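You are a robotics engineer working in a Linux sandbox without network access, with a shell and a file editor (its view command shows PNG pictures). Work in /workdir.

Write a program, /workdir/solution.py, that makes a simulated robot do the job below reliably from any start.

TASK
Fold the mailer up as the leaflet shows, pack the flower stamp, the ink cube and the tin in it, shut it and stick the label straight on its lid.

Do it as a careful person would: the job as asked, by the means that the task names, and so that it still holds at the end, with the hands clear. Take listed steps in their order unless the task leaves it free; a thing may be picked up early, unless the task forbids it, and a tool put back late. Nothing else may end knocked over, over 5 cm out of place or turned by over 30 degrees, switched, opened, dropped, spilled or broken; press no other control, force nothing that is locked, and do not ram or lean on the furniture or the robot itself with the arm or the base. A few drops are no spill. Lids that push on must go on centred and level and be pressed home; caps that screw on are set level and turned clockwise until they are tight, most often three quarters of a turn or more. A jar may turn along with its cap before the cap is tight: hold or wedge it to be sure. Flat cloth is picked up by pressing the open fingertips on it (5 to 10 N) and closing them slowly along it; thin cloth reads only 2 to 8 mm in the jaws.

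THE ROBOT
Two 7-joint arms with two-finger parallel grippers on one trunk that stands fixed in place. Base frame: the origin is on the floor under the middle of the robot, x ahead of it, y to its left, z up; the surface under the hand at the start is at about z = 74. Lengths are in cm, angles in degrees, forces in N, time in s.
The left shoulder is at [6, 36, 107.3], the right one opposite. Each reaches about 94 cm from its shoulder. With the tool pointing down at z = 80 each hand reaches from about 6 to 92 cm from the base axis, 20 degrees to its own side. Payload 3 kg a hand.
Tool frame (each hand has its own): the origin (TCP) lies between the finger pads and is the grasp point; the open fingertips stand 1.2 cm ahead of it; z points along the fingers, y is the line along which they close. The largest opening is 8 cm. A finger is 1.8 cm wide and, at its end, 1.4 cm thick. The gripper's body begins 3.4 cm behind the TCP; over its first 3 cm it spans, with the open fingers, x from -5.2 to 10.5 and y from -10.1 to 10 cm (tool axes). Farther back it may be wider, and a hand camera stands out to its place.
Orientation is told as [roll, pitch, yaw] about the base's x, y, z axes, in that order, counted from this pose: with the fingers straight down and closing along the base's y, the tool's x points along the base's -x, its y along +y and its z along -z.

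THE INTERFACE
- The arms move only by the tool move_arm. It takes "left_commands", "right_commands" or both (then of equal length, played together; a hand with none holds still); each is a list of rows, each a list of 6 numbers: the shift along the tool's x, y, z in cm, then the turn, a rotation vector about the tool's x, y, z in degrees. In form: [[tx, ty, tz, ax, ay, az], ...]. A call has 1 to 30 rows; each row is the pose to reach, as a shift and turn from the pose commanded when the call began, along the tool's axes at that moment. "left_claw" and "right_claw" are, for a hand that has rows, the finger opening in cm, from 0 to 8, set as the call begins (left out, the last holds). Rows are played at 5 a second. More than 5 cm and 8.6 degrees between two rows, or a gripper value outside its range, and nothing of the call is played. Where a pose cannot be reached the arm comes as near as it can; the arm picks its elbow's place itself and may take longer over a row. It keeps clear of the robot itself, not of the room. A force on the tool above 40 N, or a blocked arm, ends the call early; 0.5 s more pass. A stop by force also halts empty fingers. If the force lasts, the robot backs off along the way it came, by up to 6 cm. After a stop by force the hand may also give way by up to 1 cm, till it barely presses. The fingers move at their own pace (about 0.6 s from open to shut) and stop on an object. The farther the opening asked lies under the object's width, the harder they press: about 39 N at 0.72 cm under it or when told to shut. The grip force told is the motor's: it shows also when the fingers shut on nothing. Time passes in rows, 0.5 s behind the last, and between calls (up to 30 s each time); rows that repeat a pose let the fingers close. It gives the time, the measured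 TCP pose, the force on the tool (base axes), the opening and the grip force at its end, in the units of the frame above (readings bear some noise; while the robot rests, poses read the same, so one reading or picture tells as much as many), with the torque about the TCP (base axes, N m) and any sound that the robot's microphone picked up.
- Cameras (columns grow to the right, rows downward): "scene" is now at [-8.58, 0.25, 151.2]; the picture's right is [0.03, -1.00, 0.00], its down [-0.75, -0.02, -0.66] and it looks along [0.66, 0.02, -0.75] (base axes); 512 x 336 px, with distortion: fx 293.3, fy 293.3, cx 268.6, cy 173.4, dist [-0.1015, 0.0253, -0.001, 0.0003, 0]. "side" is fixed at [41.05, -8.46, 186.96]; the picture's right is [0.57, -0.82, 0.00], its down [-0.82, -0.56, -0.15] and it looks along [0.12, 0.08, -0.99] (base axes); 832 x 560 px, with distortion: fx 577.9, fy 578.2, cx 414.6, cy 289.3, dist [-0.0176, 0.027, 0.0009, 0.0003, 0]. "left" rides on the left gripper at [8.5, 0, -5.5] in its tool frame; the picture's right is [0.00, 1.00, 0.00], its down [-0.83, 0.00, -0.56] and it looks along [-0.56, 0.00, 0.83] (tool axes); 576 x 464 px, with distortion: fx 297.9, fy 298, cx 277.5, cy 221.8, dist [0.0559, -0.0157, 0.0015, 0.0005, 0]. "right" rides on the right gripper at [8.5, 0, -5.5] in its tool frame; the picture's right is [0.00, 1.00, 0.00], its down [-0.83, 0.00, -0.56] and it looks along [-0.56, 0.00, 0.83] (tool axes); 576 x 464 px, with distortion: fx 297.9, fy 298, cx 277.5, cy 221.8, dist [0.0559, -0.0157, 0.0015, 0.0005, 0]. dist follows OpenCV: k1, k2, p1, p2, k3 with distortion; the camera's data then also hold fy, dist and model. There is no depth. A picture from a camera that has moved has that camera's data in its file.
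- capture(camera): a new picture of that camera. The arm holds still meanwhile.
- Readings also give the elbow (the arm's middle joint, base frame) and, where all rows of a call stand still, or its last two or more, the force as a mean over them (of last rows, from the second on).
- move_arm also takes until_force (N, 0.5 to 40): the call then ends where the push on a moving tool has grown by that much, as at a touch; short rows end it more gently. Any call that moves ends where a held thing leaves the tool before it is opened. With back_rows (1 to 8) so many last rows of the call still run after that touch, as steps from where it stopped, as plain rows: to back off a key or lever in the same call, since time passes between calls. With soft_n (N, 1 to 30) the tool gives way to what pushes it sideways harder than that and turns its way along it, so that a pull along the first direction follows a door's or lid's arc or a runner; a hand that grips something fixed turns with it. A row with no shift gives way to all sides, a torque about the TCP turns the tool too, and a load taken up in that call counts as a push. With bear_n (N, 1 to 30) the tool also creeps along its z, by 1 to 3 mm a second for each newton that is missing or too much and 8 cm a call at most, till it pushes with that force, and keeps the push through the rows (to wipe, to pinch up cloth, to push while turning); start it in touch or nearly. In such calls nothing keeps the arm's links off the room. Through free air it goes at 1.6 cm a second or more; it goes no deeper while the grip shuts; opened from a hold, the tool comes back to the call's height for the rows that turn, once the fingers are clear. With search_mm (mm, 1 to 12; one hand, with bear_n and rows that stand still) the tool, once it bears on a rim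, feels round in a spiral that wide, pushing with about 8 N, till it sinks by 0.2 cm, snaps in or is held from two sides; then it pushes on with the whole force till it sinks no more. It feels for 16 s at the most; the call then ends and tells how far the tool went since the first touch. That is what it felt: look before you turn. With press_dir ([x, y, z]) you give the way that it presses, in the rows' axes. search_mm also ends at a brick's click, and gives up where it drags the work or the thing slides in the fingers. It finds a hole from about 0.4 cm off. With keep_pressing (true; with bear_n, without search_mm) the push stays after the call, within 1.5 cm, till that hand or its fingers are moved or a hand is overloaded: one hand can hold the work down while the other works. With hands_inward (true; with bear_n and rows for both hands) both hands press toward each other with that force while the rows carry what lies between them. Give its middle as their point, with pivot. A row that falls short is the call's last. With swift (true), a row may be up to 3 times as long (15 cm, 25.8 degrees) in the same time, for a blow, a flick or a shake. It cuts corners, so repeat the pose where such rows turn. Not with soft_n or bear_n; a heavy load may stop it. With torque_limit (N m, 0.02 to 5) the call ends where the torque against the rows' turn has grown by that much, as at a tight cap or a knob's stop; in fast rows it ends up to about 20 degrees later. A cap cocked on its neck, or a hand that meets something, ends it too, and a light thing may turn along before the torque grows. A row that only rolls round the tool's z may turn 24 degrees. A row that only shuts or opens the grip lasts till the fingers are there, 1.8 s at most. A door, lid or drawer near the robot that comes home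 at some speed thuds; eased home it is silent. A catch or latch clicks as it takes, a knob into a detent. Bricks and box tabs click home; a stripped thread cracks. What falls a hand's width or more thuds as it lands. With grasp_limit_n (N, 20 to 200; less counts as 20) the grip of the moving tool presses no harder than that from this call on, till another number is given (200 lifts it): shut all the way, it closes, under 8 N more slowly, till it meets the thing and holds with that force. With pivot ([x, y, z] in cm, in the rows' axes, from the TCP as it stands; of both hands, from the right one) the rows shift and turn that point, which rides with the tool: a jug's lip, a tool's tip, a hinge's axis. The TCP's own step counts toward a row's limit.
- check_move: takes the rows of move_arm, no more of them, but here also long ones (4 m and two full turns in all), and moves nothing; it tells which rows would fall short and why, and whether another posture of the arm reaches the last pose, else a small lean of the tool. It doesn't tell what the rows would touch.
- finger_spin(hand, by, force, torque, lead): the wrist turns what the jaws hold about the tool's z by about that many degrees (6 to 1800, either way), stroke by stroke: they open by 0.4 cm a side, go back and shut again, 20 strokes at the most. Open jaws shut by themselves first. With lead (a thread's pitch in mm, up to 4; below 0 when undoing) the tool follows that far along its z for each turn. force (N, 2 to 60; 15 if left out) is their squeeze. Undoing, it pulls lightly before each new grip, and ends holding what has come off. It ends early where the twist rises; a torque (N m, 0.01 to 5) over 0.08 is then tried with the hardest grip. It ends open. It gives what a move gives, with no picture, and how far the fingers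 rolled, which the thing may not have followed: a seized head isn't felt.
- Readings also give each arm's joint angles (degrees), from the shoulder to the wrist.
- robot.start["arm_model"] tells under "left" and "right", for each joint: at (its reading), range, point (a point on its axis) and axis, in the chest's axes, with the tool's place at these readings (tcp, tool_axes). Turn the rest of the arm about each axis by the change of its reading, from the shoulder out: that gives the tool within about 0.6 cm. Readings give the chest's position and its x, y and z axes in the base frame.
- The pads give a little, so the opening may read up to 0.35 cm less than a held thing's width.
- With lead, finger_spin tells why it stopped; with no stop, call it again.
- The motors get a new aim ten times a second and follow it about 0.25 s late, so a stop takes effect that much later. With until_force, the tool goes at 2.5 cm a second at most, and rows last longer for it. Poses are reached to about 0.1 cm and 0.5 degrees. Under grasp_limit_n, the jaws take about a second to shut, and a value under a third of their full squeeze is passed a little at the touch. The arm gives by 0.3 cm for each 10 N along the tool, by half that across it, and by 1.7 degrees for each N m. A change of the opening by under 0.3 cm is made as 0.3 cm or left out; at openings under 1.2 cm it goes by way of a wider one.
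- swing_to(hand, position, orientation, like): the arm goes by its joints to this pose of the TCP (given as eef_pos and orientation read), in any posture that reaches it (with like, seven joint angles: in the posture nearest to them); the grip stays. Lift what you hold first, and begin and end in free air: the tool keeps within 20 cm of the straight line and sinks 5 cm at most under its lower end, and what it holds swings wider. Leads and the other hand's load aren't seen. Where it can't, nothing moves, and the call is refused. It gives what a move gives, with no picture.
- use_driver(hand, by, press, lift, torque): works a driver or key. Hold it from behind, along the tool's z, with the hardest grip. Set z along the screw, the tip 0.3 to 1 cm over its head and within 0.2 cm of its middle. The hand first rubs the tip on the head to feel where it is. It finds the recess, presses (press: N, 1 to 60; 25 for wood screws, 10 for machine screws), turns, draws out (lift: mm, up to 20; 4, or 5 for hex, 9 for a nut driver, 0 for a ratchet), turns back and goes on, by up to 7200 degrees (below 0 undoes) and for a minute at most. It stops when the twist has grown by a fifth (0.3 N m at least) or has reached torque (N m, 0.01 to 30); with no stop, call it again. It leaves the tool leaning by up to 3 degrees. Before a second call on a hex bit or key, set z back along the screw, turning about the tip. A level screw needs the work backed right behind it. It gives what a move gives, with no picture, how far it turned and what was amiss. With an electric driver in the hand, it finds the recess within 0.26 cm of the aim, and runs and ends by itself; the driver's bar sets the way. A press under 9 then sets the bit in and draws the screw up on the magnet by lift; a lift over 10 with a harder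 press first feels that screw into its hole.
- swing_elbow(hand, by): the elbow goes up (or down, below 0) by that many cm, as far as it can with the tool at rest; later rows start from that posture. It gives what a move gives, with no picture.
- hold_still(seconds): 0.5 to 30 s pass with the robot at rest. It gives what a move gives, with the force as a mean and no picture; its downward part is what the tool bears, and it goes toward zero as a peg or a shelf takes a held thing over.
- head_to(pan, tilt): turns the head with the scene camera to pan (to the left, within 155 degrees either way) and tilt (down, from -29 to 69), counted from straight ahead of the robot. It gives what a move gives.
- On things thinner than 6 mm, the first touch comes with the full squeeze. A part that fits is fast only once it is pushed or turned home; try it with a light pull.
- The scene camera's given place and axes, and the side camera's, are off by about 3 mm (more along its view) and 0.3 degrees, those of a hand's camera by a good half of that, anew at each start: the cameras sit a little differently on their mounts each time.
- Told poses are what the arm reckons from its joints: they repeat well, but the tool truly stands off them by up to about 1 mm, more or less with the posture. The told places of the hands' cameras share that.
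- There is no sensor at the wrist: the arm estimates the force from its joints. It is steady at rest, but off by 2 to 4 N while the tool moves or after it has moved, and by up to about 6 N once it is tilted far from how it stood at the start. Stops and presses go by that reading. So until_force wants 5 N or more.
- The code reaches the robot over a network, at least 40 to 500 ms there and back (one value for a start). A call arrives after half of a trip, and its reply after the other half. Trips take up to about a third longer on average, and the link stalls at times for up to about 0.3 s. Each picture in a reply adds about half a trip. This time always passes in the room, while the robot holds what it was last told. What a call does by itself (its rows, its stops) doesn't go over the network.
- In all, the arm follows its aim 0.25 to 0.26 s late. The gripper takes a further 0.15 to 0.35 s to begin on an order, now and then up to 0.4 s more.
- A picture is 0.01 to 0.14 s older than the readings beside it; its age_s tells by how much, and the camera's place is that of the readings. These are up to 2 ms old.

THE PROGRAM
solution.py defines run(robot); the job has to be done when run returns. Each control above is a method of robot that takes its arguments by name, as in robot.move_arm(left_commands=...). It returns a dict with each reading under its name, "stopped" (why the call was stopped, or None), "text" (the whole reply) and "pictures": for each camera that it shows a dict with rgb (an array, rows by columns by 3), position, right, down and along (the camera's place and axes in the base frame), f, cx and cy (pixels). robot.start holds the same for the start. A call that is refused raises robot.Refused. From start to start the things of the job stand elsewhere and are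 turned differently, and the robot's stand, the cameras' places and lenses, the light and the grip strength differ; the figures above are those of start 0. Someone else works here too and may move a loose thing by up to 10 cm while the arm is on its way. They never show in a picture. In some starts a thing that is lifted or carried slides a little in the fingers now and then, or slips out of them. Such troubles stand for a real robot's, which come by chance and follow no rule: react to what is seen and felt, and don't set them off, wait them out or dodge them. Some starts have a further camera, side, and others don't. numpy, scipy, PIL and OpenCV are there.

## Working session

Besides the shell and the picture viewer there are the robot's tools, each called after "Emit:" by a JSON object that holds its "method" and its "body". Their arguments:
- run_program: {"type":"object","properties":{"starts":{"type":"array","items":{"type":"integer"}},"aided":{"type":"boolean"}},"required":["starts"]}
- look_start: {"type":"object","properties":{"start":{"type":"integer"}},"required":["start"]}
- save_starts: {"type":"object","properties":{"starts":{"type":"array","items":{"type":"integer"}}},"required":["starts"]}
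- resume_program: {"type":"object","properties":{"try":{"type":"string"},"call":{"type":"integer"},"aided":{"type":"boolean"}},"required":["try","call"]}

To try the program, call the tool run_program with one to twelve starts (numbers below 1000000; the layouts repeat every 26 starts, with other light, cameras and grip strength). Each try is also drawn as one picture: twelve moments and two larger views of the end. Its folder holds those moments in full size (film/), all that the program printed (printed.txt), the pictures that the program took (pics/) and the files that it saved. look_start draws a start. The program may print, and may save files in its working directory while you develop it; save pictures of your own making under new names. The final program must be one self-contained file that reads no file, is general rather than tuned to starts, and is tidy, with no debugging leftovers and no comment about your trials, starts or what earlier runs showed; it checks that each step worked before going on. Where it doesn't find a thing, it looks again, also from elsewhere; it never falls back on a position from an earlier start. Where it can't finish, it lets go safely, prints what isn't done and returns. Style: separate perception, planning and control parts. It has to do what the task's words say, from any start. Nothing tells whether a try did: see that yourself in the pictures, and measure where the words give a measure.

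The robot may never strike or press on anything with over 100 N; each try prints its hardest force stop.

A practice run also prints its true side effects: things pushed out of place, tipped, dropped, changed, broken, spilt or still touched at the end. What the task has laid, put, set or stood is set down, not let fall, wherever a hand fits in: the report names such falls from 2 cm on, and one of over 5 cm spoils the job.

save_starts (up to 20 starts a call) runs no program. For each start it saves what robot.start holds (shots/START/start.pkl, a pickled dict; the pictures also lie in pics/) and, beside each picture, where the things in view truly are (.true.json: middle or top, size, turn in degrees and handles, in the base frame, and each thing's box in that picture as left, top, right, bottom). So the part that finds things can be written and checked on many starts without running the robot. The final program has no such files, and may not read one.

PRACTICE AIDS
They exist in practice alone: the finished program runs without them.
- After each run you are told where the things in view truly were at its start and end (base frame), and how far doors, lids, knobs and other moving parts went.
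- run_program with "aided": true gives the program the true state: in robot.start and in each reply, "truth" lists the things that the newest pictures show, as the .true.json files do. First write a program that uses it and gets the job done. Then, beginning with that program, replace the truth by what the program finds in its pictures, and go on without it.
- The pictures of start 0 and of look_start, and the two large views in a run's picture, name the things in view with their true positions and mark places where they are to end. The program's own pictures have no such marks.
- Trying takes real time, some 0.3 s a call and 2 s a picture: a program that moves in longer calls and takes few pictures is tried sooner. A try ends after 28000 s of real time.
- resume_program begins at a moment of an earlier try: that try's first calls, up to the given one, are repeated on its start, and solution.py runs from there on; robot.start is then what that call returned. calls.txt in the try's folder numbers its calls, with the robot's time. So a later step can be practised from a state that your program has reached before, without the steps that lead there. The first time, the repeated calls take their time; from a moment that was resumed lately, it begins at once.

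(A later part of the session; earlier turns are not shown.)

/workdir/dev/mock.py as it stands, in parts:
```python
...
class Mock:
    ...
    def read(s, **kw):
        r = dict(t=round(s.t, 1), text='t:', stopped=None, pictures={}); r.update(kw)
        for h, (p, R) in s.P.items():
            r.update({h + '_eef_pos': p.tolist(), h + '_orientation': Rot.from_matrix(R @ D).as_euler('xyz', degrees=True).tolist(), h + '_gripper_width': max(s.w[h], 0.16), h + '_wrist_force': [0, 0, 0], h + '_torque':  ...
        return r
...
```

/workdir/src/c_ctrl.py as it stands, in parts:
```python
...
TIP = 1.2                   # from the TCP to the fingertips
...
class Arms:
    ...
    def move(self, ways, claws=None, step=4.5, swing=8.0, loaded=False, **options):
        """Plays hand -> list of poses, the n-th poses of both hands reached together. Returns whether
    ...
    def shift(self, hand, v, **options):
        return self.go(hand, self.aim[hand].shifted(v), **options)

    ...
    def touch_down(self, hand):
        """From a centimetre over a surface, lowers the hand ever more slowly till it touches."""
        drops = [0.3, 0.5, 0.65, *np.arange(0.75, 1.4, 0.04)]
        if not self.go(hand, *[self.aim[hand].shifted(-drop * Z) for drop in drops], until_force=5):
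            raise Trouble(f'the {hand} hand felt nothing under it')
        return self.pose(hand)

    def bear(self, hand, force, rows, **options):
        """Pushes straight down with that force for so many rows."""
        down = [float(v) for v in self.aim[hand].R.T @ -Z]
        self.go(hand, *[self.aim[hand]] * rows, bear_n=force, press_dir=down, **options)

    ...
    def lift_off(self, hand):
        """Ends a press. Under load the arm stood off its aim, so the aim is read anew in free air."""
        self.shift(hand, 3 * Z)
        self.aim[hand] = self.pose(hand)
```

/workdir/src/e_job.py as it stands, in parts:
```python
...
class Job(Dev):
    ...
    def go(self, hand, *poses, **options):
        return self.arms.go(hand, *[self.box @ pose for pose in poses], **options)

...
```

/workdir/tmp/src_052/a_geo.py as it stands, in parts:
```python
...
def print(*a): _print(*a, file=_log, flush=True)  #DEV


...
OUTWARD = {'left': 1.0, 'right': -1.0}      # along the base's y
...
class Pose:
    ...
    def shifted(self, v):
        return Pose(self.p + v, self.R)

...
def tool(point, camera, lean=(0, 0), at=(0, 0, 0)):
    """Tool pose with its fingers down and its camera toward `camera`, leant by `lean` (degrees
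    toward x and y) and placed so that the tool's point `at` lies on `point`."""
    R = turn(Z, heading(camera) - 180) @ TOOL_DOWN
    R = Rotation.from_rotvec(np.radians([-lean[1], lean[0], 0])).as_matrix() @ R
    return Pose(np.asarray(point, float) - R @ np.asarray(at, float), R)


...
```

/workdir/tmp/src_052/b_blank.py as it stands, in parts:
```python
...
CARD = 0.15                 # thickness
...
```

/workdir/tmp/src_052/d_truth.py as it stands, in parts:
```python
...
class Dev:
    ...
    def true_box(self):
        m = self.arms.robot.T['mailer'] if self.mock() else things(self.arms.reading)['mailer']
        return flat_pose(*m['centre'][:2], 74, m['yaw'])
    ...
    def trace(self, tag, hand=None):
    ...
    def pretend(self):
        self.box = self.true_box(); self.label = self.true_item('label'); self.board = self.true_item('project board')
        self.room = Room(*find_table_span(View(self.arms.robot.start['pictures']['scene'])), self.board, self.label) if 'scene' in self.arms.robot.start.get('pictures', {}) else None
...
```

Emit:
{"method": "run_program", "body": {"starts": [22,18,19,12,3,6], "aided": true}}

```text
start 22: the program ran to its end; ended at 28 s after 16 calls; force stops 1, the hardest at 40 N; side effects: kit board is still touched; kit box is still touched; kit box back is still touched; picture: runs/054_start22/film.png
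truly, at the start (base frame, cm): mailer middle [56.2, -0.7, 74.1], turned -118.0 degrees; flower stamp middle [47.9, 22.8, 75.9], turned 90.0 degrees; mailer inside top [56.6, -0.9, 74.2], turned -118.0 degrees; ink cube middle [56.2, 22.2, 75.9], turned 80.0 degrees; tin middle [64.5, 21.6, 76.0], turned 86.0 degrees; label middle [72.1, -39.9, 81.5], turned -57.0 degrees; project board middle [56.2, 22.2, 74.6], turned 86.0 degrees; mailer left inner wall middle [64.8, 15.5, 74.1], turned to 0.0 degrees (shut 90.0, open 0.0); mailer left front ear middle [53.6, 13.1, 74.1], turned to -0.0 degrees (shut 90.0, open 0.0); mailer left wall top middle [63.3, 12.6, 74.1], turned to 0.0 degrees (shut 90.0, open 0.0); mailer right back ear middle [58.9, -14.5, 74.1], turned to -0.0 degrees (shut 90.0, open 0.0); mailer left outer wall middle [61.7, 9.7, 74.1], turned to -0.1 degrees (shut 90.0, open 0.0); mailer right inner wall middle [47.7, -16.9, 74.1], turned to 0.0 degrees (shut 90.0, open 0.0); mailer right lid wing middle [67.4, -18.0, 74.1], turned to -0.0 degrees (shut 90.0, open 0.0); mailer right wall top middle [49.2, -14.0, 74.1], turned to 0.0 degrees (shut 90.0, open 0.0); mailer right outer wall middle [50.8, -11.0, 74.1], turned to -0.0 degrees (shut 90.0, open 0.0)
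truly, at the end (base frame, cm): mailer middle [56.2, -1.3, 74.1], turned -118.0 degrees; flower stamp middle [48.1, 22.7, 75.8], turned 90.0 degrees; mailer inside top [56.5, -1.4, 74.2], turned -118.0 degrees; ink cube middle [56.3, 22.1, 75.9], turned 80.0 degrees; tin middle [64.6, 21.5, 75.9], turned 86.0 degrees; label middle [72.1, -39.9, 81.5], turned -57.0 degrees; project board middle [56.4, 22.1, 74.6], turned 86.0 degrees; mailer right outer wall middle [50.7, -11.6, 74.1], turned to 0.0 degrees (shut 90.0, open 0.0); mailer right wall top middle [49.1, -14.5, 74.1], turned to 0.6 degrees (shut 90.0, open 0.0); mailer left inner wall middle [64.8, 14.9, 74.1], turned to 0.1 degrees (shut 90.0, open 0.0); mailer right back ear middle [58.8, -15.0, 74.1], turned to 0.2 degrees (shut 90.0, open 0.0); mailer right front ear middle [43.3, -6.8, 74.1], turned to 0.2 degrees (shut 90.0, open 0.0); mailer left wall top middle [63.2, 12.0, 74.1], turned to -0.1 degrees (shut 90.0, open 0.0); mailer right inner wall middle [47.6, -17.4, 74.2], turned to 0.4 degrees (shut 90.0, open 0.0); mailer left front ear middle [53.5, 12.5, 74.1], turned to -0.0 degrees (shut 90.0, open 0.0); mailer back wall middle [64.1, -5.5, 74.1], turned to -0.0 degrees (shut 90.0, open 0.0)
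truly, parts that move: mailer left inner wall turns from 90 (shut) to 0 (open) degrees: 0 at the start, 0 to 0.1 on the way, 0.1 at the end; mailer left front ear turns from 90 (shut) to 0 (open) degrees: -0 at the start, -0 to -0 on the way, -0 at the end; mailer left wall top turns from 90 (shut) to 0 (open) degrees: 0 at the start, -0.1 to 0 on the way, -0.1 at the end; mailer right back ear turns from 90 (shut) to 0 (open) degrees: -0 at the start, -0 to 0.2 on the way, 0.2 at the end; mailer left outer wall turns from 90 (shut) to 0 (open) degrees: -0.1 at the start, -0.1 to -0 on the way, -0 at the end; mailer right inner wall turns from 90 (shut) to 0 (open) degrees: 0 at the start, 0 to 0.4 on the way, 0.4 at the end; mailer right lid wing turns from 90 (shut) to 0 (open) degrees: -0 at the start, -0 to -0 on the way, -0 at the end; mailer right wall top turns from 90 (shut) to 0 (open) degrees: 0 at the start, 0 to 0.6 on the way, 0.6 at the end

start 18: the program ran to its end; ended at 30 s after 16 calls; force stops 1, the hardest at 40 N; side effects: kit board is still touched; kit box is still touched; kit box front is still touched; picture: runs/054_start18/film.png
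truly, at the start (base frame, cm): mailer middle [47.8, 5.1, 74.1], turned -96.0 degrees; flower stamp middle [50.2, 29.5, 76.0], turned 127.0 degrees; mailer inside top [48.2, 5.1, 74.2], turned -96.0 degrees; ink cube middle [57.2, 34.0, 75.9], turned 117.0 degrees; tin middle [64.2, 38.5, 75.8], turned 123.0 degrees; label middle [59.1, -28.0, 81.5], turned -71.0 degrees; mailer right lid wing middle [64.6, -6.7, 74.1], turned to -0.0 degrees (shut 90.0, open 0.0); label feeder middle [63.2, -26.6, 77.7], turned -71.0 degrees; mailer right back ear middle [55.4, -6.7, 74.1], turned to -0.0 degrees (shut 90.0, open 0.0); mailer lid middle [65.5, 3.3, 74.1], turned to -0.0 degrees (shut 90.0, open 0.0); mailer tuck flap middle [73.9, 2.4, 74.1], turned to 0.0 degrees (shut 90.0, open 0.0); mailer back wall middle [56.7, 4.2, 74.1], turned to 0.0 degrees (shut 90.0, open 0.0); mailer right wall top middle [46.2, -9.8, 74.1], turned to 0.0 degrees (shut 90.0, open 0.0); mailer right outer wall middle [46.6, -6.5, 74.1], turned to -0.0 degrees (shut 90.0, open 0.0); mailer right inner wall middle [45.9, -13.1, 74.1], turned to 0.0 degrees (shut 90.0, open 0.0); project board middle [57.2, 34.0, 74.6], turned 123.0 degrees
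truly, at the end (base frame, cm): mailer middle [47.1, 4.1, 74.1], turned -95.0 degrees; flower stamp middle [50.3, 29.5, 76.0], turned 127.0 degrees; mailer inside top [47.5, 4.1, 74.2], turned -95.0 degrees; ink cube middle [57.3, 34.0, 75.9], turned 117.0 degrees; tin middle [64.2, 38.6, 75.8], turned 123.0 degrees; label middle [59.1, -28.0, 81.5], turned -71.0 degrees; project board middle [57.2, 34.0, 74.6], turned 123.0 degrees; mailer right outer wall middle [46.1, -7.5, 74.1], turned to 0.0 degrees (shut 90.0, open 0.0); mailer front wall middle [38.3, 4.9, 74.1], turned to 0.0 degrees (shut 90.0, open 0.0); mailer right front ear middle [37.4, -6.0, 74.1], turned to 0.1 degrees (shut 90.0, open 0.0); mailer right wall top middle [45.8, -10.8, 74.1], turned to 0.0 degrees (shut 90.0, open 0.0); mailer back wall middle [56.1, 3.3, 74.1], turned to 0.0 degrees (shut 90.0, open 0.0); mailer right back ear middle [54.9, -7.5, 74.1], turned to 0.0 degrees (shut 90.0, open 0.0); mailer right inner wall middle [45.5, -14.1, 74.1], turned to 0.0 degrees (shut 90.0, open 0.0); mailer left outer wall middle [48.2, 15.8, 74.1], turned to 0.2 degrees (shut 90.0, open 0.0); mailer left front ear middle [39.4, 15.8, 74.1], turned to 0.3 degrees (shut 90.0, open 0.0)
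truly, parts that move: mailer right lid wing turns from 90 (shut) to 0 (open) degrees: -0 at the start, -0 to -0 on the way, -0 at the end; mailer right back ear turns from 90 (shut) to 0 (open) degrees: -0 at the start, -0 to -0 on the way, 0 at the end; mailer lid turns from 90 (shut) to 0 (open) degrees: -0 at the start, -0 to -0 on the way, -0 at the end; mailer tuck flap turns from 90 (shut) to 0 (open) degrees: 0 at the start, 0 to 0 on the way, 0 at the end; mailer back wall turns from 90 (shut) to 0 (open) degrees: 0 at the start, 0 to 0 on the way, 0 at the end; mailer right wall top turns from 90 (shut) to 0 (open) degrees: 0 at the start, 0 to 0 on the way, 0 at the end; mailer right outer wall turns from 90 (shut) to 0 (open) degrees: -0 at the start, -0 to -0 on the way, 0 at the end; mailer right inner wall turns from 90 (shut) to 0 (open) degrees: 0 at the start, 0 to 0 on the way, 0 at the end

start 19: the program ran to its end; ended at 28 s after 16 calls; force stops 1, the hardest at 40 N; side effects: kit board is still touched; kit box is still touched; kit box front is still touched; picture: runs/054_start19/film.png
truly, at the start (base frame, cm): mailer middle [41.1, -3.2, 74.1], turned -81.0 degrees; flower stamp middle [47.4, 25.3, 75.8], turned -105.0 degrees; mailer inside top [41.5, -3.2, 74.2], turned -81.0 degrees; ink cube middle [39.5, 27.9, 75.8], turned -115.0 degrees; tin middle [31.6, 30.6, 75.7], turned -109.0 degrees; label middle [44.8, -35.8, 81.5], turned -74.0 degrees; project board middle [39.5, 27.9, 74.4], turned -109.0 degrees; mailer left inner wall middle [38.2, 14.9, 74.1], turned to 0.0 degrees (shut 90.0, open 0.0); mailer left wall top middle [38.7, 11.6, 74.1], turned to 0.0 degrees (shut 90.0, open 0.0);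 mailer left back ear middle [48.0, 9.0, 74.1], turned to 0.0 degrees (shut 90.0, open 0.0); label feeder middle [48.9, -34.6, 77.7], turned -74.0 degrees; mailer left lid wing middle [57.2, 9.6, 74.1], turned to 0.0 degrees (shut 90.0, open 0.0); mailer left outer wall middle [39.2, 8.3, 74.1], turned to -0.0 degrees (shut 90.0, open 0.0); mailer right lid wing middle [60.4, -10.3, 74.1], turned to 0.0 degrees (shut 90.0, open 0.0); mailer right back ear middle [51.5, -12.6, 74.1], turned to 0.0 degrees (shut 90.0, open 0.0); mailer right inner wall middle [44.0, -21.3, 74.1], turned to 0.0 degrees (shut 90.0, open 0.0)
truly, at the end (base frame, cm): mailer middle [40.6, -3.0, 74.1], turned -83.0 degrees; flower stamp middle [47.5, 29.0, 75.8], turned -105.0 degrees; mailer inside top [41.0, -2.9, 74.2], turned -83.0 degrees; ink cube middle [39.6, 31.6, 75.8], turned -115.0 degrees; tin middle [31.7, 34.3, 75.7], turned -109.0 degrees; label middle [44.8, -35.8, 81.5], turned -74.0 degrees; project board middle [39.6, 31.6, 74.4], turned -109.0 degrees; mailer front wall middle [31.8, -4.1, 74.1], turned to 0.1 degrees (shut 90.0, open 0.0); mailer right outer wall middle [42.1, -14.6, 74.1], turned to 0.0 degrees (shut 90.0, open 0.0); mailer back wall middle [49.5, -1.8, 74.1], turned to 0.0 degrees (shut 90.0, open 0.0); mailer right front ear middle [33.3, -14.9, 74.1], turned to 0.1 degrees (shut 90.0, open 0.0); mailer right wall top middle [42.5, -17.9, 74.1], turned to -0.0 degrees (shut 90.0, open 0.0); mailer right back ear middle [50.7, -12.7, 74.1], turned to 0.0 degrees (shut 90.0, open 0.0); mailer left outer wall middle [39.2, 8.6, 74.1], turned to 0.0 degrees (shut 90.0, open 0.0); mailer left front ear middle [30.5, 6.8, 74.1], turned to 0.0 degrees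 (shut 90.0, open 0.0); mailer left inner wall middle [38.3, 15.2, 74.1], turned to -0.0 degrees (shut 90.0, open 0.0)
truly, parts that move: mailer left inner wall turns from 90 (shut) to 0 (open) degrees: 0 at the start, 0 to 0 on the way, -0 at the end; mailer left wall top turns from 90 (shut) to 0 (open) degrees: 0 at the start, 0 to 0 on the way, 0 at the end; mailer left back ear turns from 90 (shut) to 0 (open) degrees: 0 at the start, 0 to 0 on the way, 0 at the end; mailer left lid wing turns from 90 (shut) to 0 (open) degrees: 0 at the start, 0 to 0 on the way, 0 at the end; mailer left outer wall turns from 90 (shut) to 0 (open) degrees: -0 at the start, -0 to -0 on the way, 0 at the end; mailer right lid wing turns from 90 (shut) to 0 (open) degrees: 0 at the start, 0 to 0 on the way, 0 at the end; mailer right back ear turns from 90 (shut) to 0 (open) degrees: 0 at the start, 0 to 0 on the way, 0 at the end; mailer right inner wall turns from 90 (shut) to 0 (open) degrees: 0 at the start, 0 to 0 on the way, -0 at the end

start 12: the program ran to its end; ended at 21 s after 11 calls; force stops 1, the hardest at 40 N; side effects: kit box is still touched; picture: runs/054_start12/film.png
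truly, at the start (base frame, cm): mailer middle [49.5, 3.7, 74.1], turned 138.0 degrees; flower stamp middle [53.2, 31.7, 75.8], turned 64.0 degrees; mailer inside top [49.2, 3.4, 74.2], turned 138.0 degrees; ink cube middle [60.3, 27.5, 75.8], turned 54.0 degrees; tin middle [67.5, 23.3, 75.7], turned 60.0 degrees; label middle [53.0, -34.8, 81.5], turned -59.0 degrees; mailer left back ear middle [51.8, -10.2, 74.1], turned to 0.0 degrees (shut 90.0, open 0.0); project board middle [60.3, 27.5, 74.4], turned 60.0 degrees; mailer left lid wing middle [45.1, -16.4, 74.1], turned to 0.0 degrees (shut 90.0, open 0.0); mailer left inner wall middle [63.2, -8.5, 74.1], turned to 0.0 degrees (shut 90.0, open 0.0); label feeder middle [56.7, -32.6, 77.7], turned -59.0 degrees; mailer left wall top middle [60.7, -6.3, 74.1], turned to 0.0 degrees (shut 90.0, open 0.0); mailer left outer wall middle [58.2, -4.1, 74.1], turned to -0.0 degrees (shut 90.0, open 0.0); mailer back wall middle [43.6, -3.0, 74.1], turned to -0.0 degrees (shut 90.0, open 0.0); mailer lid middle [37.7, -9.6, 74.1], turned to 0.0 degrees (shut 90.0, open 0.0); mailer left front ear middle [63.5, 3.0, 74.1], turned to -0.0 degrees (shut 90.0, open 0.0)
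truly, at the end (base frame, cm): mailer middle [47.1, 0.8, 74.1], turned 166.0 degrees; flower stamp middle [53.2, 31.7, 75.8], turned 64.0 degrees; mailer inside top [47.0, 0.4, 74.2], turned 166.0 degrees; ink cube middle [60.3, 27.5, 75.8], turned 54.0 degrees; tin middle [67.5, 23.3, 75.7], turned 60.0 degrees; label middle [53.0, -34.8, 81.5], turned -59.0 degrees; mailer back wall middle [44.9, -7.9, 74.1], turned to 0.0 degrees (shut 90.0, open 0.0); mailer right back ear middle [34.3, -5.1, 74.1], turned to 0.2 degrees (shut 90.0, open 0.0); mailer right outer wall middle [35.7, 3.6, 74.1], turned to 0.0 degrees (shut 90.0, open 0.0); mailer right wall top middle [32.5, 4.4, 74.1], turned to 0.0 degrees (shut 90.0, open 0.0); mailer front wall middle [49.2, 9.5, 74.1], turned to 0.1 degrees (shut 90.0, open 0.0); mailer lid middle [42.8, -16.5, 74.1], turned to -0.0 degrees (shut 90.0, open 0.0); mailer left back ear middle [55.6, -10.4, 74.1], turned to 0.4 degrees (shut 90.0, open 0.0); mailer left outer wall middle [58.4, -2.0, 74.1], turned to 0.0 degrees (shut 90.0, open 0.0); mailer right front ear middle [38.6, 12.0, 74.1], turned to 0.1 degrees (shut 90.0, open 0.0); mailer right lid wing middle [33.0, -14.2, 74.1], turned to 0.2 degrees (shut 90.0, open 0.0)
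truly, parts that move: mailer left back ear turns from 90 (shut) to 0 (open) degrees: 0 at the start, 0 to 0.4 on the way, 0.4 at the end; mailer left lid wing turns from 90 (shut) to 0 (open) degrees: 0 at the start, 0 to 0 on the way, 0 at the end; mailer left inner wall turns from 90 (shut) to 0 (open) degrees: 0 at the start, 0 to 0 on the way, 0 at the end; mailer left wall top turns from 90 (shut) to 0 (open) degrees: 0 at the start, 0 to 0 on the way, -0 at the end; mailer left outer wall turns from 90 (shut) to 0 (open) degrees: -0 at the start, -0 to -0 on the way, 0 at the end; mailer back wall turns from 90 (shut) to 0 (open) degrees: -0 at the start, -0 to -0 on the way, 0 at the end; mailer lid turns from 90 (shut) to 0 (open) degrees: 0 at the start, 0 to 0 on the way, -0 at the end; mailer left front ear turns from 90 (shut) to 0 (open) degrees: -0 at the start, -0 to -0 on the way, 0 at the end

start 3: the program ran to its end; ended at 18 s after 11 calls; force stops 1, the hardest at 40 N; side effects: none; picture: runs/054_start3/film.png
truly, at the start (base frame, cm): mailer middle [59.7, -8.3, 74.1], turned -177.0 degrees; flower stamp middle [48.1, 26.5, 75.8], turned 51.0 degrees; mailer inside top [59.7, -8.7, 74.2], turned -177.0 degrees; ink cube middle [54.2, 20.8, 75.8], turned 41.0 degrees; tin middle [60.3, 15.2, 75.7], turned 47.0 degrees; label middle [59.7, -48.0, 81.5], turned -90.0 degrees; mailer right back ear middle [49.2, -17.6, 74.1], turned to 0.0 degrees (shut 90.0, open 0.0); mailer right lid wing middle [50.4, -26.7, 74.1], turned to 0.0 degrees (shut 90.0, open 0.0); mailer right outer wall middle [48.0, -8.8, 74.1], turned to -0.0 degrees (shut 90.0, open 0.0); mailer right wall top middle [44.7, -9.0, 74.1],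 turned to 0.0 degrees (shut 90.0, open 0.0); mailer back wall middle [60.1, -17.2, 74.1], turned to -0.0 degrees (shut 90.0, open 0.0); mailer right inner wall middle [41.4, -9.1, 74.1], turned to 0.0 degrees (shut 90.0, open 0.0); mailer lid middle [60.5, -26.0, 74.1], turned to 0.0 degrees (shut 90.0, open 0.0); project board middle [54.2, 20.8, 74.4], turned 47.0 degrees; mailer right front ear middle [48.4, 0.0, 74.1], turned to -0.0 degrees (shut 90.0, open 0.0); mailer tuck flap middle [60.9, -34.6, 74.1], turned to -0.0 degrees (shut 90.0, open 0.0)
truly, at the end (base frame, cm): mailer middle [57.9, -12.4, 74.1], turned -163.0 degrees; flower stamp middle [48.1, 26.5, 75.8], turned 51.0 degrees; mailer inside top [58.0, -12.8, 74.2], turned -163.0 degrees; ink cube middle [54.2, 20.8, 75.8], turned 41.0 degrees; tin middle [60.3, 15.2, 75.7], turned 47.0 degrees; label middle [59.7, -48.0, 81.5], turned -90.0 degrees; mailer right outer wall middle [46.7, -15.9, 74.1], turned to 0.0 degrees (shut 90.0, open 0.0); mailer back wall middle [60.5, -20.9, 74.1], turned to 0.0 degrees (shut 90.0, open 0.0); mailer front wall middle [55.2, -3.9, 74.1], turned to 0.2 degrees (shut 90.0, open 0.0); mailer right back ear middle [50.0, -24.0, 74.1], turned to 0.2 degrees (shut 90.0, open 0.0); mailer right wall top middle [43.5, -16.8, 74.1], turned to 0.0 degrees (shut 90.0, open 0.0); mailer right front ear middle [44.8, -7.2, 74.1], turned to 0.1 degrees (shut 90.0, open 0.0); mailer left outer wall middle [69.0, -8.9, 74.1], turned to 0.1 degrees (shut 90.0, open 0.0); mailer right inner wall middle [40.4, -17.8, 74.1], turned to 0.0 degrees (shut 90.0, open 0.0); mailer left back ear middle [70.9, -17.5, 74.1], turned to 0.2 degrees (shut 90.0, open 0.0); mailer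 lid middle [63.1, -29.4, 74.1], turned to -0.0 degrees (shut 90.0, open 0.0)
truly, parts that move: mailer right back ear turns from 90 (shut) to 0 (open) degrees: 0 at the start, 0 to 0.2 on the way, 0.2 at the end; mailer right lid wing turns from 90 (shut) to 0 (open) degrees: 0 at the start, 0 to 0 on the way, 0 at the end; mailer right outer wall turns from 90 (shut) to 0 (open) degrees: -0 at the start, -0 to -0 on the way, 0 at the end; mailer right wall top turns from 90 (shut) to 0 (open) degrees: 0 at the start, 0 to 0 on the way, 0 at the end; mailer back wall turns from 90 (shut) to 0 (open) degrees: -0 at the start, -0 to -0 on the way, 0 at the end; mailer right inner wall turns from 90 (shut) to 0 (open) degrees: 0 at the start, 0 to 0 on the way, 0 at the end; mailer lid turns from 90 (shut) to 0 (open) degrees: 0 at the start, 0 to 0 on the way, -0 at the end; mailer right front ear turns from 90 (shut) to 0 (open) degrees: -0 at the start, -0 to 0.1 on the way, 0.1 at the end

start 6: the program ran to its end; ended at 16 s after 11 calls; force stops 1, the hardest at 40 N; side effects: kit box is still touched; kit box back is still touched; picture: runs/054_start6/film.png
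truly, at the start (base frame, cm): mailer middle [49.6, 0.3, 74.1], turned -91.0 degrees; flower stamp middle [62.3, 33.1, 75.8], turned -138.0 degrees; mailer inside top [50.0, 0.3, 74.2], turned -91.0 degrees; ink cube middle [57.2, 39.7, 75.8], turned -148.0 degrees; tin middle [52.1, 46.2, 75.7], turned -142.0 degrees; label middle [63.3, -27.2, 81.5], turned -63.0 degrees; mailer front wall middle [40.7, 0.5, 74.1], turned to 0.0 degrees (shut 90.0, open 0.0); mailer right front ear middle [40.7, -10.5, 74.1], turned to -0.0 degrees (shut 90.0, open 0.0); mailer right outer wall middle [49.4, -11.4, 74.1], turned to -0.0 degrees (shut 90.0, open 0.0); mailer right wall top middle [49.4, -14.7, 74.1], turned to 0.0 degrees (shut 90.0, open 0.0); project board middle [57.2, 39.7, 74.4], turned -142.0 degrees; mailer right inner wall middle [49.3, -18.0, 74.1], turned to 0.0 degrees (shut 90.0, open 0.0); mailer left front ear middle [41.0, 11.4, 74.1], turned to -0.0 degrees (shut 90.0, open 0.0); mailer right back ear middle [58.2, -10.7, 74.1], turned to 0.0 degrees (shut 90.0, open 0.0); mailer back wall middle [58.6, 0.2, 74.1], turned to -0.0 degrees (shut 90.0, open 0.0); mailer left outer wall middle [49.8, 12.0, 74.1], turned to -0.0 degrees (shut 90.0, open 0.0)
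truly, at the end (base frame, cm): mailer middle [50.2, 0.5, 74.1], turned -91.0 degrees; flower stamp middle [62.3, 33.1, 75.8], turned -138.0 degrees; mailer inside top [50.6, 0.5, 74.2], turned -91.0 degrees; ink cube middle [57.2, 39.7, 75.8], turned -148.0 degrees; tin middle [52.1, 46.2, 75.7], turned -142.0 degrees; label middle [63.3, -27.2, 81.5], turned -63.0 degrees; mailer back wall middle [59.2, 0.3, 74.1], turned to 0.0 degrees (shut 90.0, open 0.0); mailer right outer wall middle [50.0, -11.2, 74.1], turned to 0.0 degrees (shut 90.0, open 0.0); mailer front wall middle [41.3, 0.7, 74.1], turned to 0.0 degrees (shut 90.0, open 0.0); mailer right back ear middle [58.8, -10.6, 74.1], turned to 0.0 degrees (shut 90.0, open 0.0); mailer right wall top middle [49.9, -14.5, 74.1], turned to -0.0 degrees (shut 90.0, open 0.0); mailer right front ear middle [41.2, -10.2, 74.1], turned to 0.0 degrees (shut 90.0, open 0.0); mailer left outer wall middle [50.5, 12.2, 74.1], turned to 0.0 degrees (shut 90.0, open 0.0); mailer left back ear middle [59.3, 11.3, 74.1], turned to 0.0 degrees (shut 90.0, open 0.0); mailer left front ear middle [41.7, 11.6, 74.1], turned to 0.0 degrees (shut 90.0, open 0.0); mailer right inner wall middle [49.9, -17.8, 74.1], turned to -0.0 degrees (shut 90.0, open 0.0)
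truly, parts that move: mailer front wall turns from 90 (shut) to 0 (open) degrees: 0 at the start, 0 to 0 on the way, 0 at the end; mailer right front ear turns from 90 (shut) to 0 (open) degrees: -0 at the start, -0 to -0 on the way, 0 at the end; mailer right outer wall turns from 90 (shut) to 0 (open) degrees: -0 at the start, -0 to -0 on the way, 0 at the end; mailer right wall top turns from 90 (shut) to 0 (open) degrees: 0 at the start, 0 to 0 on the way, -0 at the end; mailer right inner wall turns from 90 (shut) to 0 (open) degrees: 0 at the start, 0 to 0 on the way, -0 at the end; mailer left front ear turns from 90 (shut) to 0 (open) degrees: -0 at the start, -0 to -0 on the way, 0 at the end; mailer right back ear turns from 90 (shut) to 0 (open) degrees: 0 at the start, 0 to 0 on the way, 0 at the end; mailer back wall turns from 90 (shut) to 0 (open) degrees: -0 at the start, -0 to -0 on the way, 0 at the end
```

```bash
cd /workdir; cat > S <<'E'
#!/bin/bash
# S run pattern starts...
r=$(printf %03d $1); pat=$2; shift 2
for s in "$@"; do echo "--- $s"; grep -E "$pat|>>|Trouble|Error|TRUTH" runs/${r}_start$s/log.txt | sed -E "s/  +/ /g; s/ q=.*//; s/f~-?[0-9]+ ?//; s/b~-?[0-9]+ ?//; s/ w=0.0//; s/squeeze/s/; s/\[ /[/g; s/'(line|e) [0-9]+, in /'/g; s/\(the readings are.*//" | cut -c1-${W:-130} | tr '\n' ';' | sed 's/; s /, /g; s/;/\n/g'; done
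E
chmod +x S; ./S 54 "pressed|drawn|board|look|squeeze|36:|64:|over" 22 18 19 12 3 6
```

```text
--- 22
 look 3 err [-0.02 0.11] 0.2 
25 board held: (56.3,-0.7,0.1 -118 0) | l p=[-21.37 -7.25 2.32] F=[1.4 0.4 9.7] w=6.0 H=12
25 pressed True [0. 0. 0.] [59. -7. 74.]: (56.3,-0.7,0.1 -118 0) | r p=[1.98 0.1 1.42] F=[4.7 0.9 12.3] w=8.0 H=10
 >> 27.7 ['stopped in row 8 (right hand): the force on the tool passed its limit at 40 N 
['run', '<module>', 'draw', 'draw_blank', 'go', 'move', '_play', " raise Trouble('a move was cut short')", '<run_path>.Trouble: a 
--- 18
 look 3 err [-0.04 -0.03] 0.2 
28 board held: (47.8,5.1,0.1 -96 0) | l p=[-31.85 8.94 2.22] F=[4.1 -1.7 10.4] w=5.99 H=11
28 pressed True [0. 0. 0.] [48.5 -0.5 74. ]: (47.8,5.1,0.1 -96 0) | r p=[1.97 0.03 1.39] F=[3.7 0.9 11. ] w=7.99 H=10
 >> 29.9 ['stopped in row 8 (right hand): the force on the tool passed its limit at 40 N 
['run', '<module>', 'draw', 'draw_blank', 'go', 'move', '_play', " raise Trouble('a move was cut short')", '<run_path>.Trouble: a 
--- 19
 look 3 err [0. -0.01] 0.2 
25 board held: (41.1,-3.2,0.1 -81 0) | l p=[-32.8 7.18 2.11] F=[3.2 1.4 9.6] w=6.01 H=14
25 pressed False [0. 3.8 0. ] [42. -3. 74.]: (41.1,-3.2,0.1 -81 0) | r p=[1.96 0.02 1.43] F=[1.4 -0.9 13.6] w=7.99 H=10
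 >> 28.1 ['stopped in row 12 (right hand): the force on the tool passed its limit at 40 N 
['run', '<module>', 'draw', 'draw_blank', 'go', 'move', '_play', " raise Trouble('a move was cut short')", '<run_path>.Trouble: a 
--- 12
 look 3 err [-0.28 0.2 ] 0.4 
15 pressed False [0. 0. 0.] [45.5 -3. 74. ]: (49.5,3.7,0.1 138 0) | r p=[2.01 -0. 1.41] F=[4.5 6.5 13.2] w=8.0
 >> 21.4 ['stopped in row 29 (right hand): the force on the tool passed its limit at 40 N 
['run', '<module>', 'draw', 'draw_blank', 'go', 'move', '_play', " raise Trouble('a move was cut short')", '<run_path>.Trouble: a 
--- 3
 look 3 err [0.03 -0.16] -0.5 
15 pressed False [0. 0. 0.] [53.5 -14. 74. ]: (59.8,-8.2,0.1 -177 0) | r p=[1.97 0.02 1.4 ] F=[6.1 0.6 20.6] w=8.0
 >> 18.2 ['stopped in row 13 (right hand): the force on the tool passed its limit at 40 N 
['run', '<module>', 'draw', 'draw_blank', 'go', 'move', '_play', " raise Trouble('a move was cut short')", '<run_path>.Trouble: a 
--- 6
 look 3 err [-0. 0.] 0.1 
13 pressed False [0. 0. 0.] [53.5 1. 74. ]: (49.6,0.3,0.1 -91 0) | r p=[2. -0.04 1.47] F=[3.9 -4.3 12.4] w=8.01
 >> 15.5 ['stopped in row 8 (right hand): the force on the tool passed its limit at 40 N 
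['run', '<module>', 'draw', 'draw_blank', 'go', 'move', '_play', " raise Trouble('a move was cut short')", '<run_path>.Trouble: a 
```

```bash
cd /workdir && python3 - <<'E'
p='src/d_truth.py'; s=open(p).read()
s+='''    def xdrag(self):
        arms = self.arms; self.pretend()
        arms.move({hand: [tool((55, 40 * sign, 110), sign * Y)] for hand, sign in OUTWARD.items()})
        for claw, force, mode, step in ((8, 5, 'pos', 0.5), (8, 5, 'bear', 0.5), (0, 8, 'pos', 0.5), (0, 8, 'bear', 0.5), (8, 9, 'pos', 1.5), (4, 7, 'bear', 1.5)):
            self.box = self.true_box(); print('##', claw, force, mode, step)
            press = tool(self.box @ (2, 0, CARD + 1), -Y, at=(0, 0, TIP))
            arms.go('right', press.shifted(4 * Z), press, claw=claw)
            arms.touch_down('right'); z0 = arms.aim['right']; arms.bear('right', force, 5); self.trace('on', 'right')
            if mode == 'pos': arms.aim['right'] = arms.aim['right']
            for d in (X, Y, -X, -Y):
                try:
                    arms.shift('right', 3 * d, step=step, **({} if mode == 'pos' else dict(bear_n=force)))
                except Trouble: pass
                self.trace(f'd {d[:2]}', 'right')
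            arms.lift_off('right')
'''
open(p,'w').write(s)
E
./build xdrag
```

```text
(no output)
```

Emit:
{"method": "run_program", "body": {"starts": [4], "aided": true}}

```text
start 4: the program ran to its end; ended at 97 s after 49 calls; force stops 5, the hardest at 40 N; side effects: none; picture: runs/055_start4/film.png
truly, at the start (base frame, cm): mailer middle [54.6, -9.7, 74.1], turned -95.0 degrees; flower stamp middle [54.9, 19.7, 75.8], turned 156.0 degrees; mailer inside top [55.0, -9.8, 74.2], turned -95.0 degrees; ink cube middle [58.8, 27.0, 75.8], turned 146.0 degrees; tin middle [62.7, 34.3, 75.7], turned 152.0 degrees; label middle [62.4, -38.6, 81.5], turned -98.0 degrees; project board middle [58.8, 27.0, 74.4], turned 152.0 degrees; mailer right wall top middle [53.3, -24.7, 74.1], turned to 0.0 degrees (shut 90.0, open 0.0); mailer right inner wall middle [53.0, -28.0, 74.1], turned to 0.0 degrees (shut 90.0, open 0.0); mailer right outer wall middle [53.6, -21.4, 74.1], turned to -0.0 degrees (shut 90.0, open 0.0); mailer right back ear middle [62.4, -21.4, 74.1], turned to 0.0 degrees (shut 90.0, open 0.0); mailer right front ear middle [44.9, -19.9, 74.1], turned to -0.0 degrees (shut 90.0, open 0.0); label feeder middle [66.6, -39.2, 77.7], turned -98.0 degrees; mailer back wall middle [63.5, -10.5, 74.1], turned to -0.0 degrees (shut 90.0, open 0.0); mailer right lid wing middle [71.6, -21.3, 74.1], turned to 0.0 degrees (shut 90.0, open 0.0); mailer left inner wall middle [56.1, 8.5, 74.1], turned to 0.0 degrees (shut 90.0, open 0.0)
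truly, at the end (base frame, cm): mailer middle [56.4, -8.9, 74.1], turned -94.0 degrees; flower stamp middle [54.9, 19.7, 75.8], turned 156.0 degrees; mailer inside top [56.8, -8.9, 74.2], turned -94.0 degrees; ink cube middle [58.8, 27.0, 75.8], turned 146.0 degrees; tin middle [62.7, 34.3, 75.7], turned 152.0 degrees; label middle [62.4, -38.6, 81.5], turned -98.0 degrees; mailer front wall middle [47.5, -8.3, 74.1], turned to 0.1 degrees (shut 90.0, open 0.0); mailer right outer wall middle [55.7, -20.6, 74.1], turned to 0.0 degrees (shut 90.0, open 0.0); mailer back wall middle [65.3, -9.4, 74.1], turned to 0.0 degrees (shut 90.0, open 0.0); mailer right front ear middle [46.9, -19.3, 74.1], turned to 0.0 degrees (shut 90.0, open 0.0); mailer right wall top middle [55.4, -23.9, 74.1], turned to 0.0 degrees (shut 90.0, open 0.0); mailer right back ear middle [64.5, -20.4, 74.1], turned to 0.1 degrees (shut 90.0, open 0.0); mailer left outer wall middle [57.1, 2.8, 74.1], turned to 0.0 degrees (shut 90.0, open 0.0); mailer left front ear middle [48.3, 2.6, 74.1], turned to 0.0 degrees (shut 90.0, open 0.0); mailer right inner wall middle [55.2, -27.2, 74.1], turned to -0.0 degrees (shut 90.0, open 0.0); mailer left back ear middle [65.8, 1.5, 74.1], turned to 0.2 degrees (shut 90.0, open 0.0)
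truly, parts that move: mailer right wall top turns from 90 (shut) to 0 (open) degrees: 0 at the start, 0 to 0 on the way, 0 at the end; mailer right inner wall turns from 90 (shut) to 0 (open) degrees: 0 at the start, 0 to 0 on the way, -0 at the end; mailer right outer wall turns from 90 (shut) to 0 (open) degrees: -0 at the start, -0 to -0 on the way, 0 at the end; mailer right back ear turns from 90 (shut) to 0 (open) degrees: 0 at the start, 0 to 0.1 on the way, 0.1 at the end; mailer right front ear turns from 90 (shut) to 0 (open) degrees: -0 at the start, -0 to -0 on the way, 0 at the end; mailer back wall turns from 90 (shut) to 0 (open) degrees: -0 at the start, -0 to -0 on the way, 0 at the end; mailer right lid wing turns from 90 (shut) to 0 (open) degrees: 0 at the start, 0 to 0 on the way, 0 at the end; mailer left inner wall turns from 90 (shut) to 0 (open) degrees: 0 at the start, 0 to 0 on the way, 0 at the end
```

```bash
cd /workdir && ./S 55 "." 4
```

```text
--- 4
== xdrag call 0
## 8 5 pos 0.5
12 on: (54.6,-9.7,0.1 -95 0) | r p=[2.11 0.01 1.49] F=[0.7 -1.3 5.1] w=7.99
14 d [1. 0.]: (55.4,-9.7,0.1 -95 0) | r p=[1.81 2.96 1.48] F=[0.1 -3.2 9. ] w=7.99
17 d [0. 1.]: (55.6,-8.4,0.1 -95 0) | r p=[-1.13 2.68 1.5 ] F=[1.7 -0.8 7.7] w=8.01
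19 d [-1. -0.]: (54.8,-8.3,0.1 -95 0) | r p=[-0.93 -0.24 1.49] F=[-2.7 2.7 7.2] w=7.99
21 d [-0. -1.]: (54.9,-9.3,0.1 -95 0) | r p=[2.03 -0.08 1.49] F=[-2.9 -1.6 5.7] w=7.99
## 8 5 bear 0.5
28 on: (54.9,-9.3,0.1 -95 0) | r p=[1.93 0.01 1.46] F=[1.6 -0.2 5. ] w=7.99
30 d [1. 0.]: (55.5,-9.3,0.1 -95 0) | r p=[1.72 3.02 1.48] F=[-0.4 -0.5 5.9] w=8.01
32 d [0. 1.]: (55.6,-8.3,0.1 -95 0) | r p=[-1.28 2.75 1.49] F=[3.8 -0.5 7.8] w=8.01
34 d [-1. -0.]: (55.2,-8.2,0.1 -95 0) | r p=[-1.06 -0.25 1.5 ] F=[1.6 2.3 4.8] w=7.99
37 d [-0. -1.]: (55.3,-8.8,0.1 -95 0) | r p=[1.94 0.04 1.48] F=[-1.7 -1.1 4.4] w=7.99
## 0 8 pos 0.5
45 on: (55.3,-8.8,0.1 -95 0) | r p=[2.01 -0.01 1.47] F=[1.6 -2.2 8.2]
 >> 47.1 ['stopped in row 6 (right hand): the force on the tool passed its limit at 40 N 
47 d [1. 0.]: (56.6,-8.8,0.1 -94 0) | r p=[1.84 2.19 1.46] F=[-0.2 -2.1 3.2] w=0.99
49 d [0. 1.]: (56.6,-8.7,0.1 -94 0) | r p=[-1.21 1.91 1.49] F=[0.2 0.5 1.4]
51 d [-1. -0.]: (56.6,-8.7,0.1 -94 0) | r p=[-0.97 -1.06 1.49] F=[-0.7 1.8 2.7]
54 d [-0. -1.]: (56.6,-8.8,0.1 -94 0) | r p=[2.05 -0.84 1.51] F=[-0.3 -0.5 2.1]
## 0 8 bear 0.5
61 on: (56.6,-8.8,0.1 -94 0) | r p=[1.92 0.1 1.48] F=[0.7 -1.4 8.1]
 >> 62.6 ['stopped in row 3 (right hand): the force on the tool passed its limit at 40 N 
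63 d [1. 0.]: (56.8,-8.7,0.1 -94 0) | r p=[1.88 0.46 1.5 ] F=[0.3 -0.3 2.9]
 >> 64.5 ['stopped in row 6 (right hand): the force on the tool passed its limit at 40 N 
64 d [0. 1.]: (56.9,-8.2,0.1 -94 0) | r p=[-0.14 0.27 1.51] F=[0.1 1. 2.2]
66 d [-1. -0.]: (55.2,-8.1,0.1 -95 0) | r p=[0.12 -2.48 1.46] F=[-0.1 2.4 7.7]
69 d [-0. -1.]: (55.2,-9.6,0.1 -94 0) | r p=[3.01 -2.46 1.48] F=[-3.7 -2.8 8.7]
## 8 9 pos 1.5
77 on: (55.2,-9.7,0.1 -94 0) | r p=[1.94 -0.06 1.49] F=[2. -2.2 8.7] w=8.01
78 d [1. 0.]: (56.1,-9.6,0.1 -94 0) | r p=[1.72 2.9 1.5 ] F=[0.2 -3.1 9. ] w=7.99
 >> 79.4 ['stopped in row 2 (right hand): the force on the tool passed its limit at 40 N 
79 d [0. 1.]: (56.1,-9.3,0.1 -94 0) | r p=[1.21 3.05 1.51] F=[-1.9 -0.5 3.5] w=8.01
81 d [-1. -0.]: (56.0,-9.3,0.1 -94 0) | r p=[1.39 0.01 1.55] F=[1.2 0.5 2. ] w=8.01
82 d [-0. -1.]: (56.0,-9.3,0.1 -94 0) | r p=[4.33 0.23 1.54] F=[-0.6 0.2 2.6] w=8.01
## 4 7 bear 1.5
90 on: (56.0,-9.3,0.1 -94 0) | r p=[2. -0.03 1.48] F=[0.8 -1.4 7.1] w=3.98
 >> 91.8 ['stopped in row 2 (right hand): the force on the tool passed its limit at 40 N 
92 d [1. 0.]: (56.7,-9.3,0.1 -94 0) | r p=[1.82 2.68 1.48] F=[-0.3 -0.4 3.3] w=3.98
93 d [0. 1.]: (56.7,-8.4,0.1 -94 0) | r p=[-1.26 2.48 1.48] F=[2.1 0.6 6.9] w=4.0
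94 d [-1. -0.]: (56.4,-8.4,0.1 -94 0) | r p=[-1.08 -0.44 1.49] F=[-1. 2.4 6. ] w=4.0
96 d [-0. -1.]: (56.4,-8.9,0.1 -94 0) | r p=[1.82 -0.4 1.52] F=[-3.2 -0.5 7.7] w=4.0
== end call 49
```

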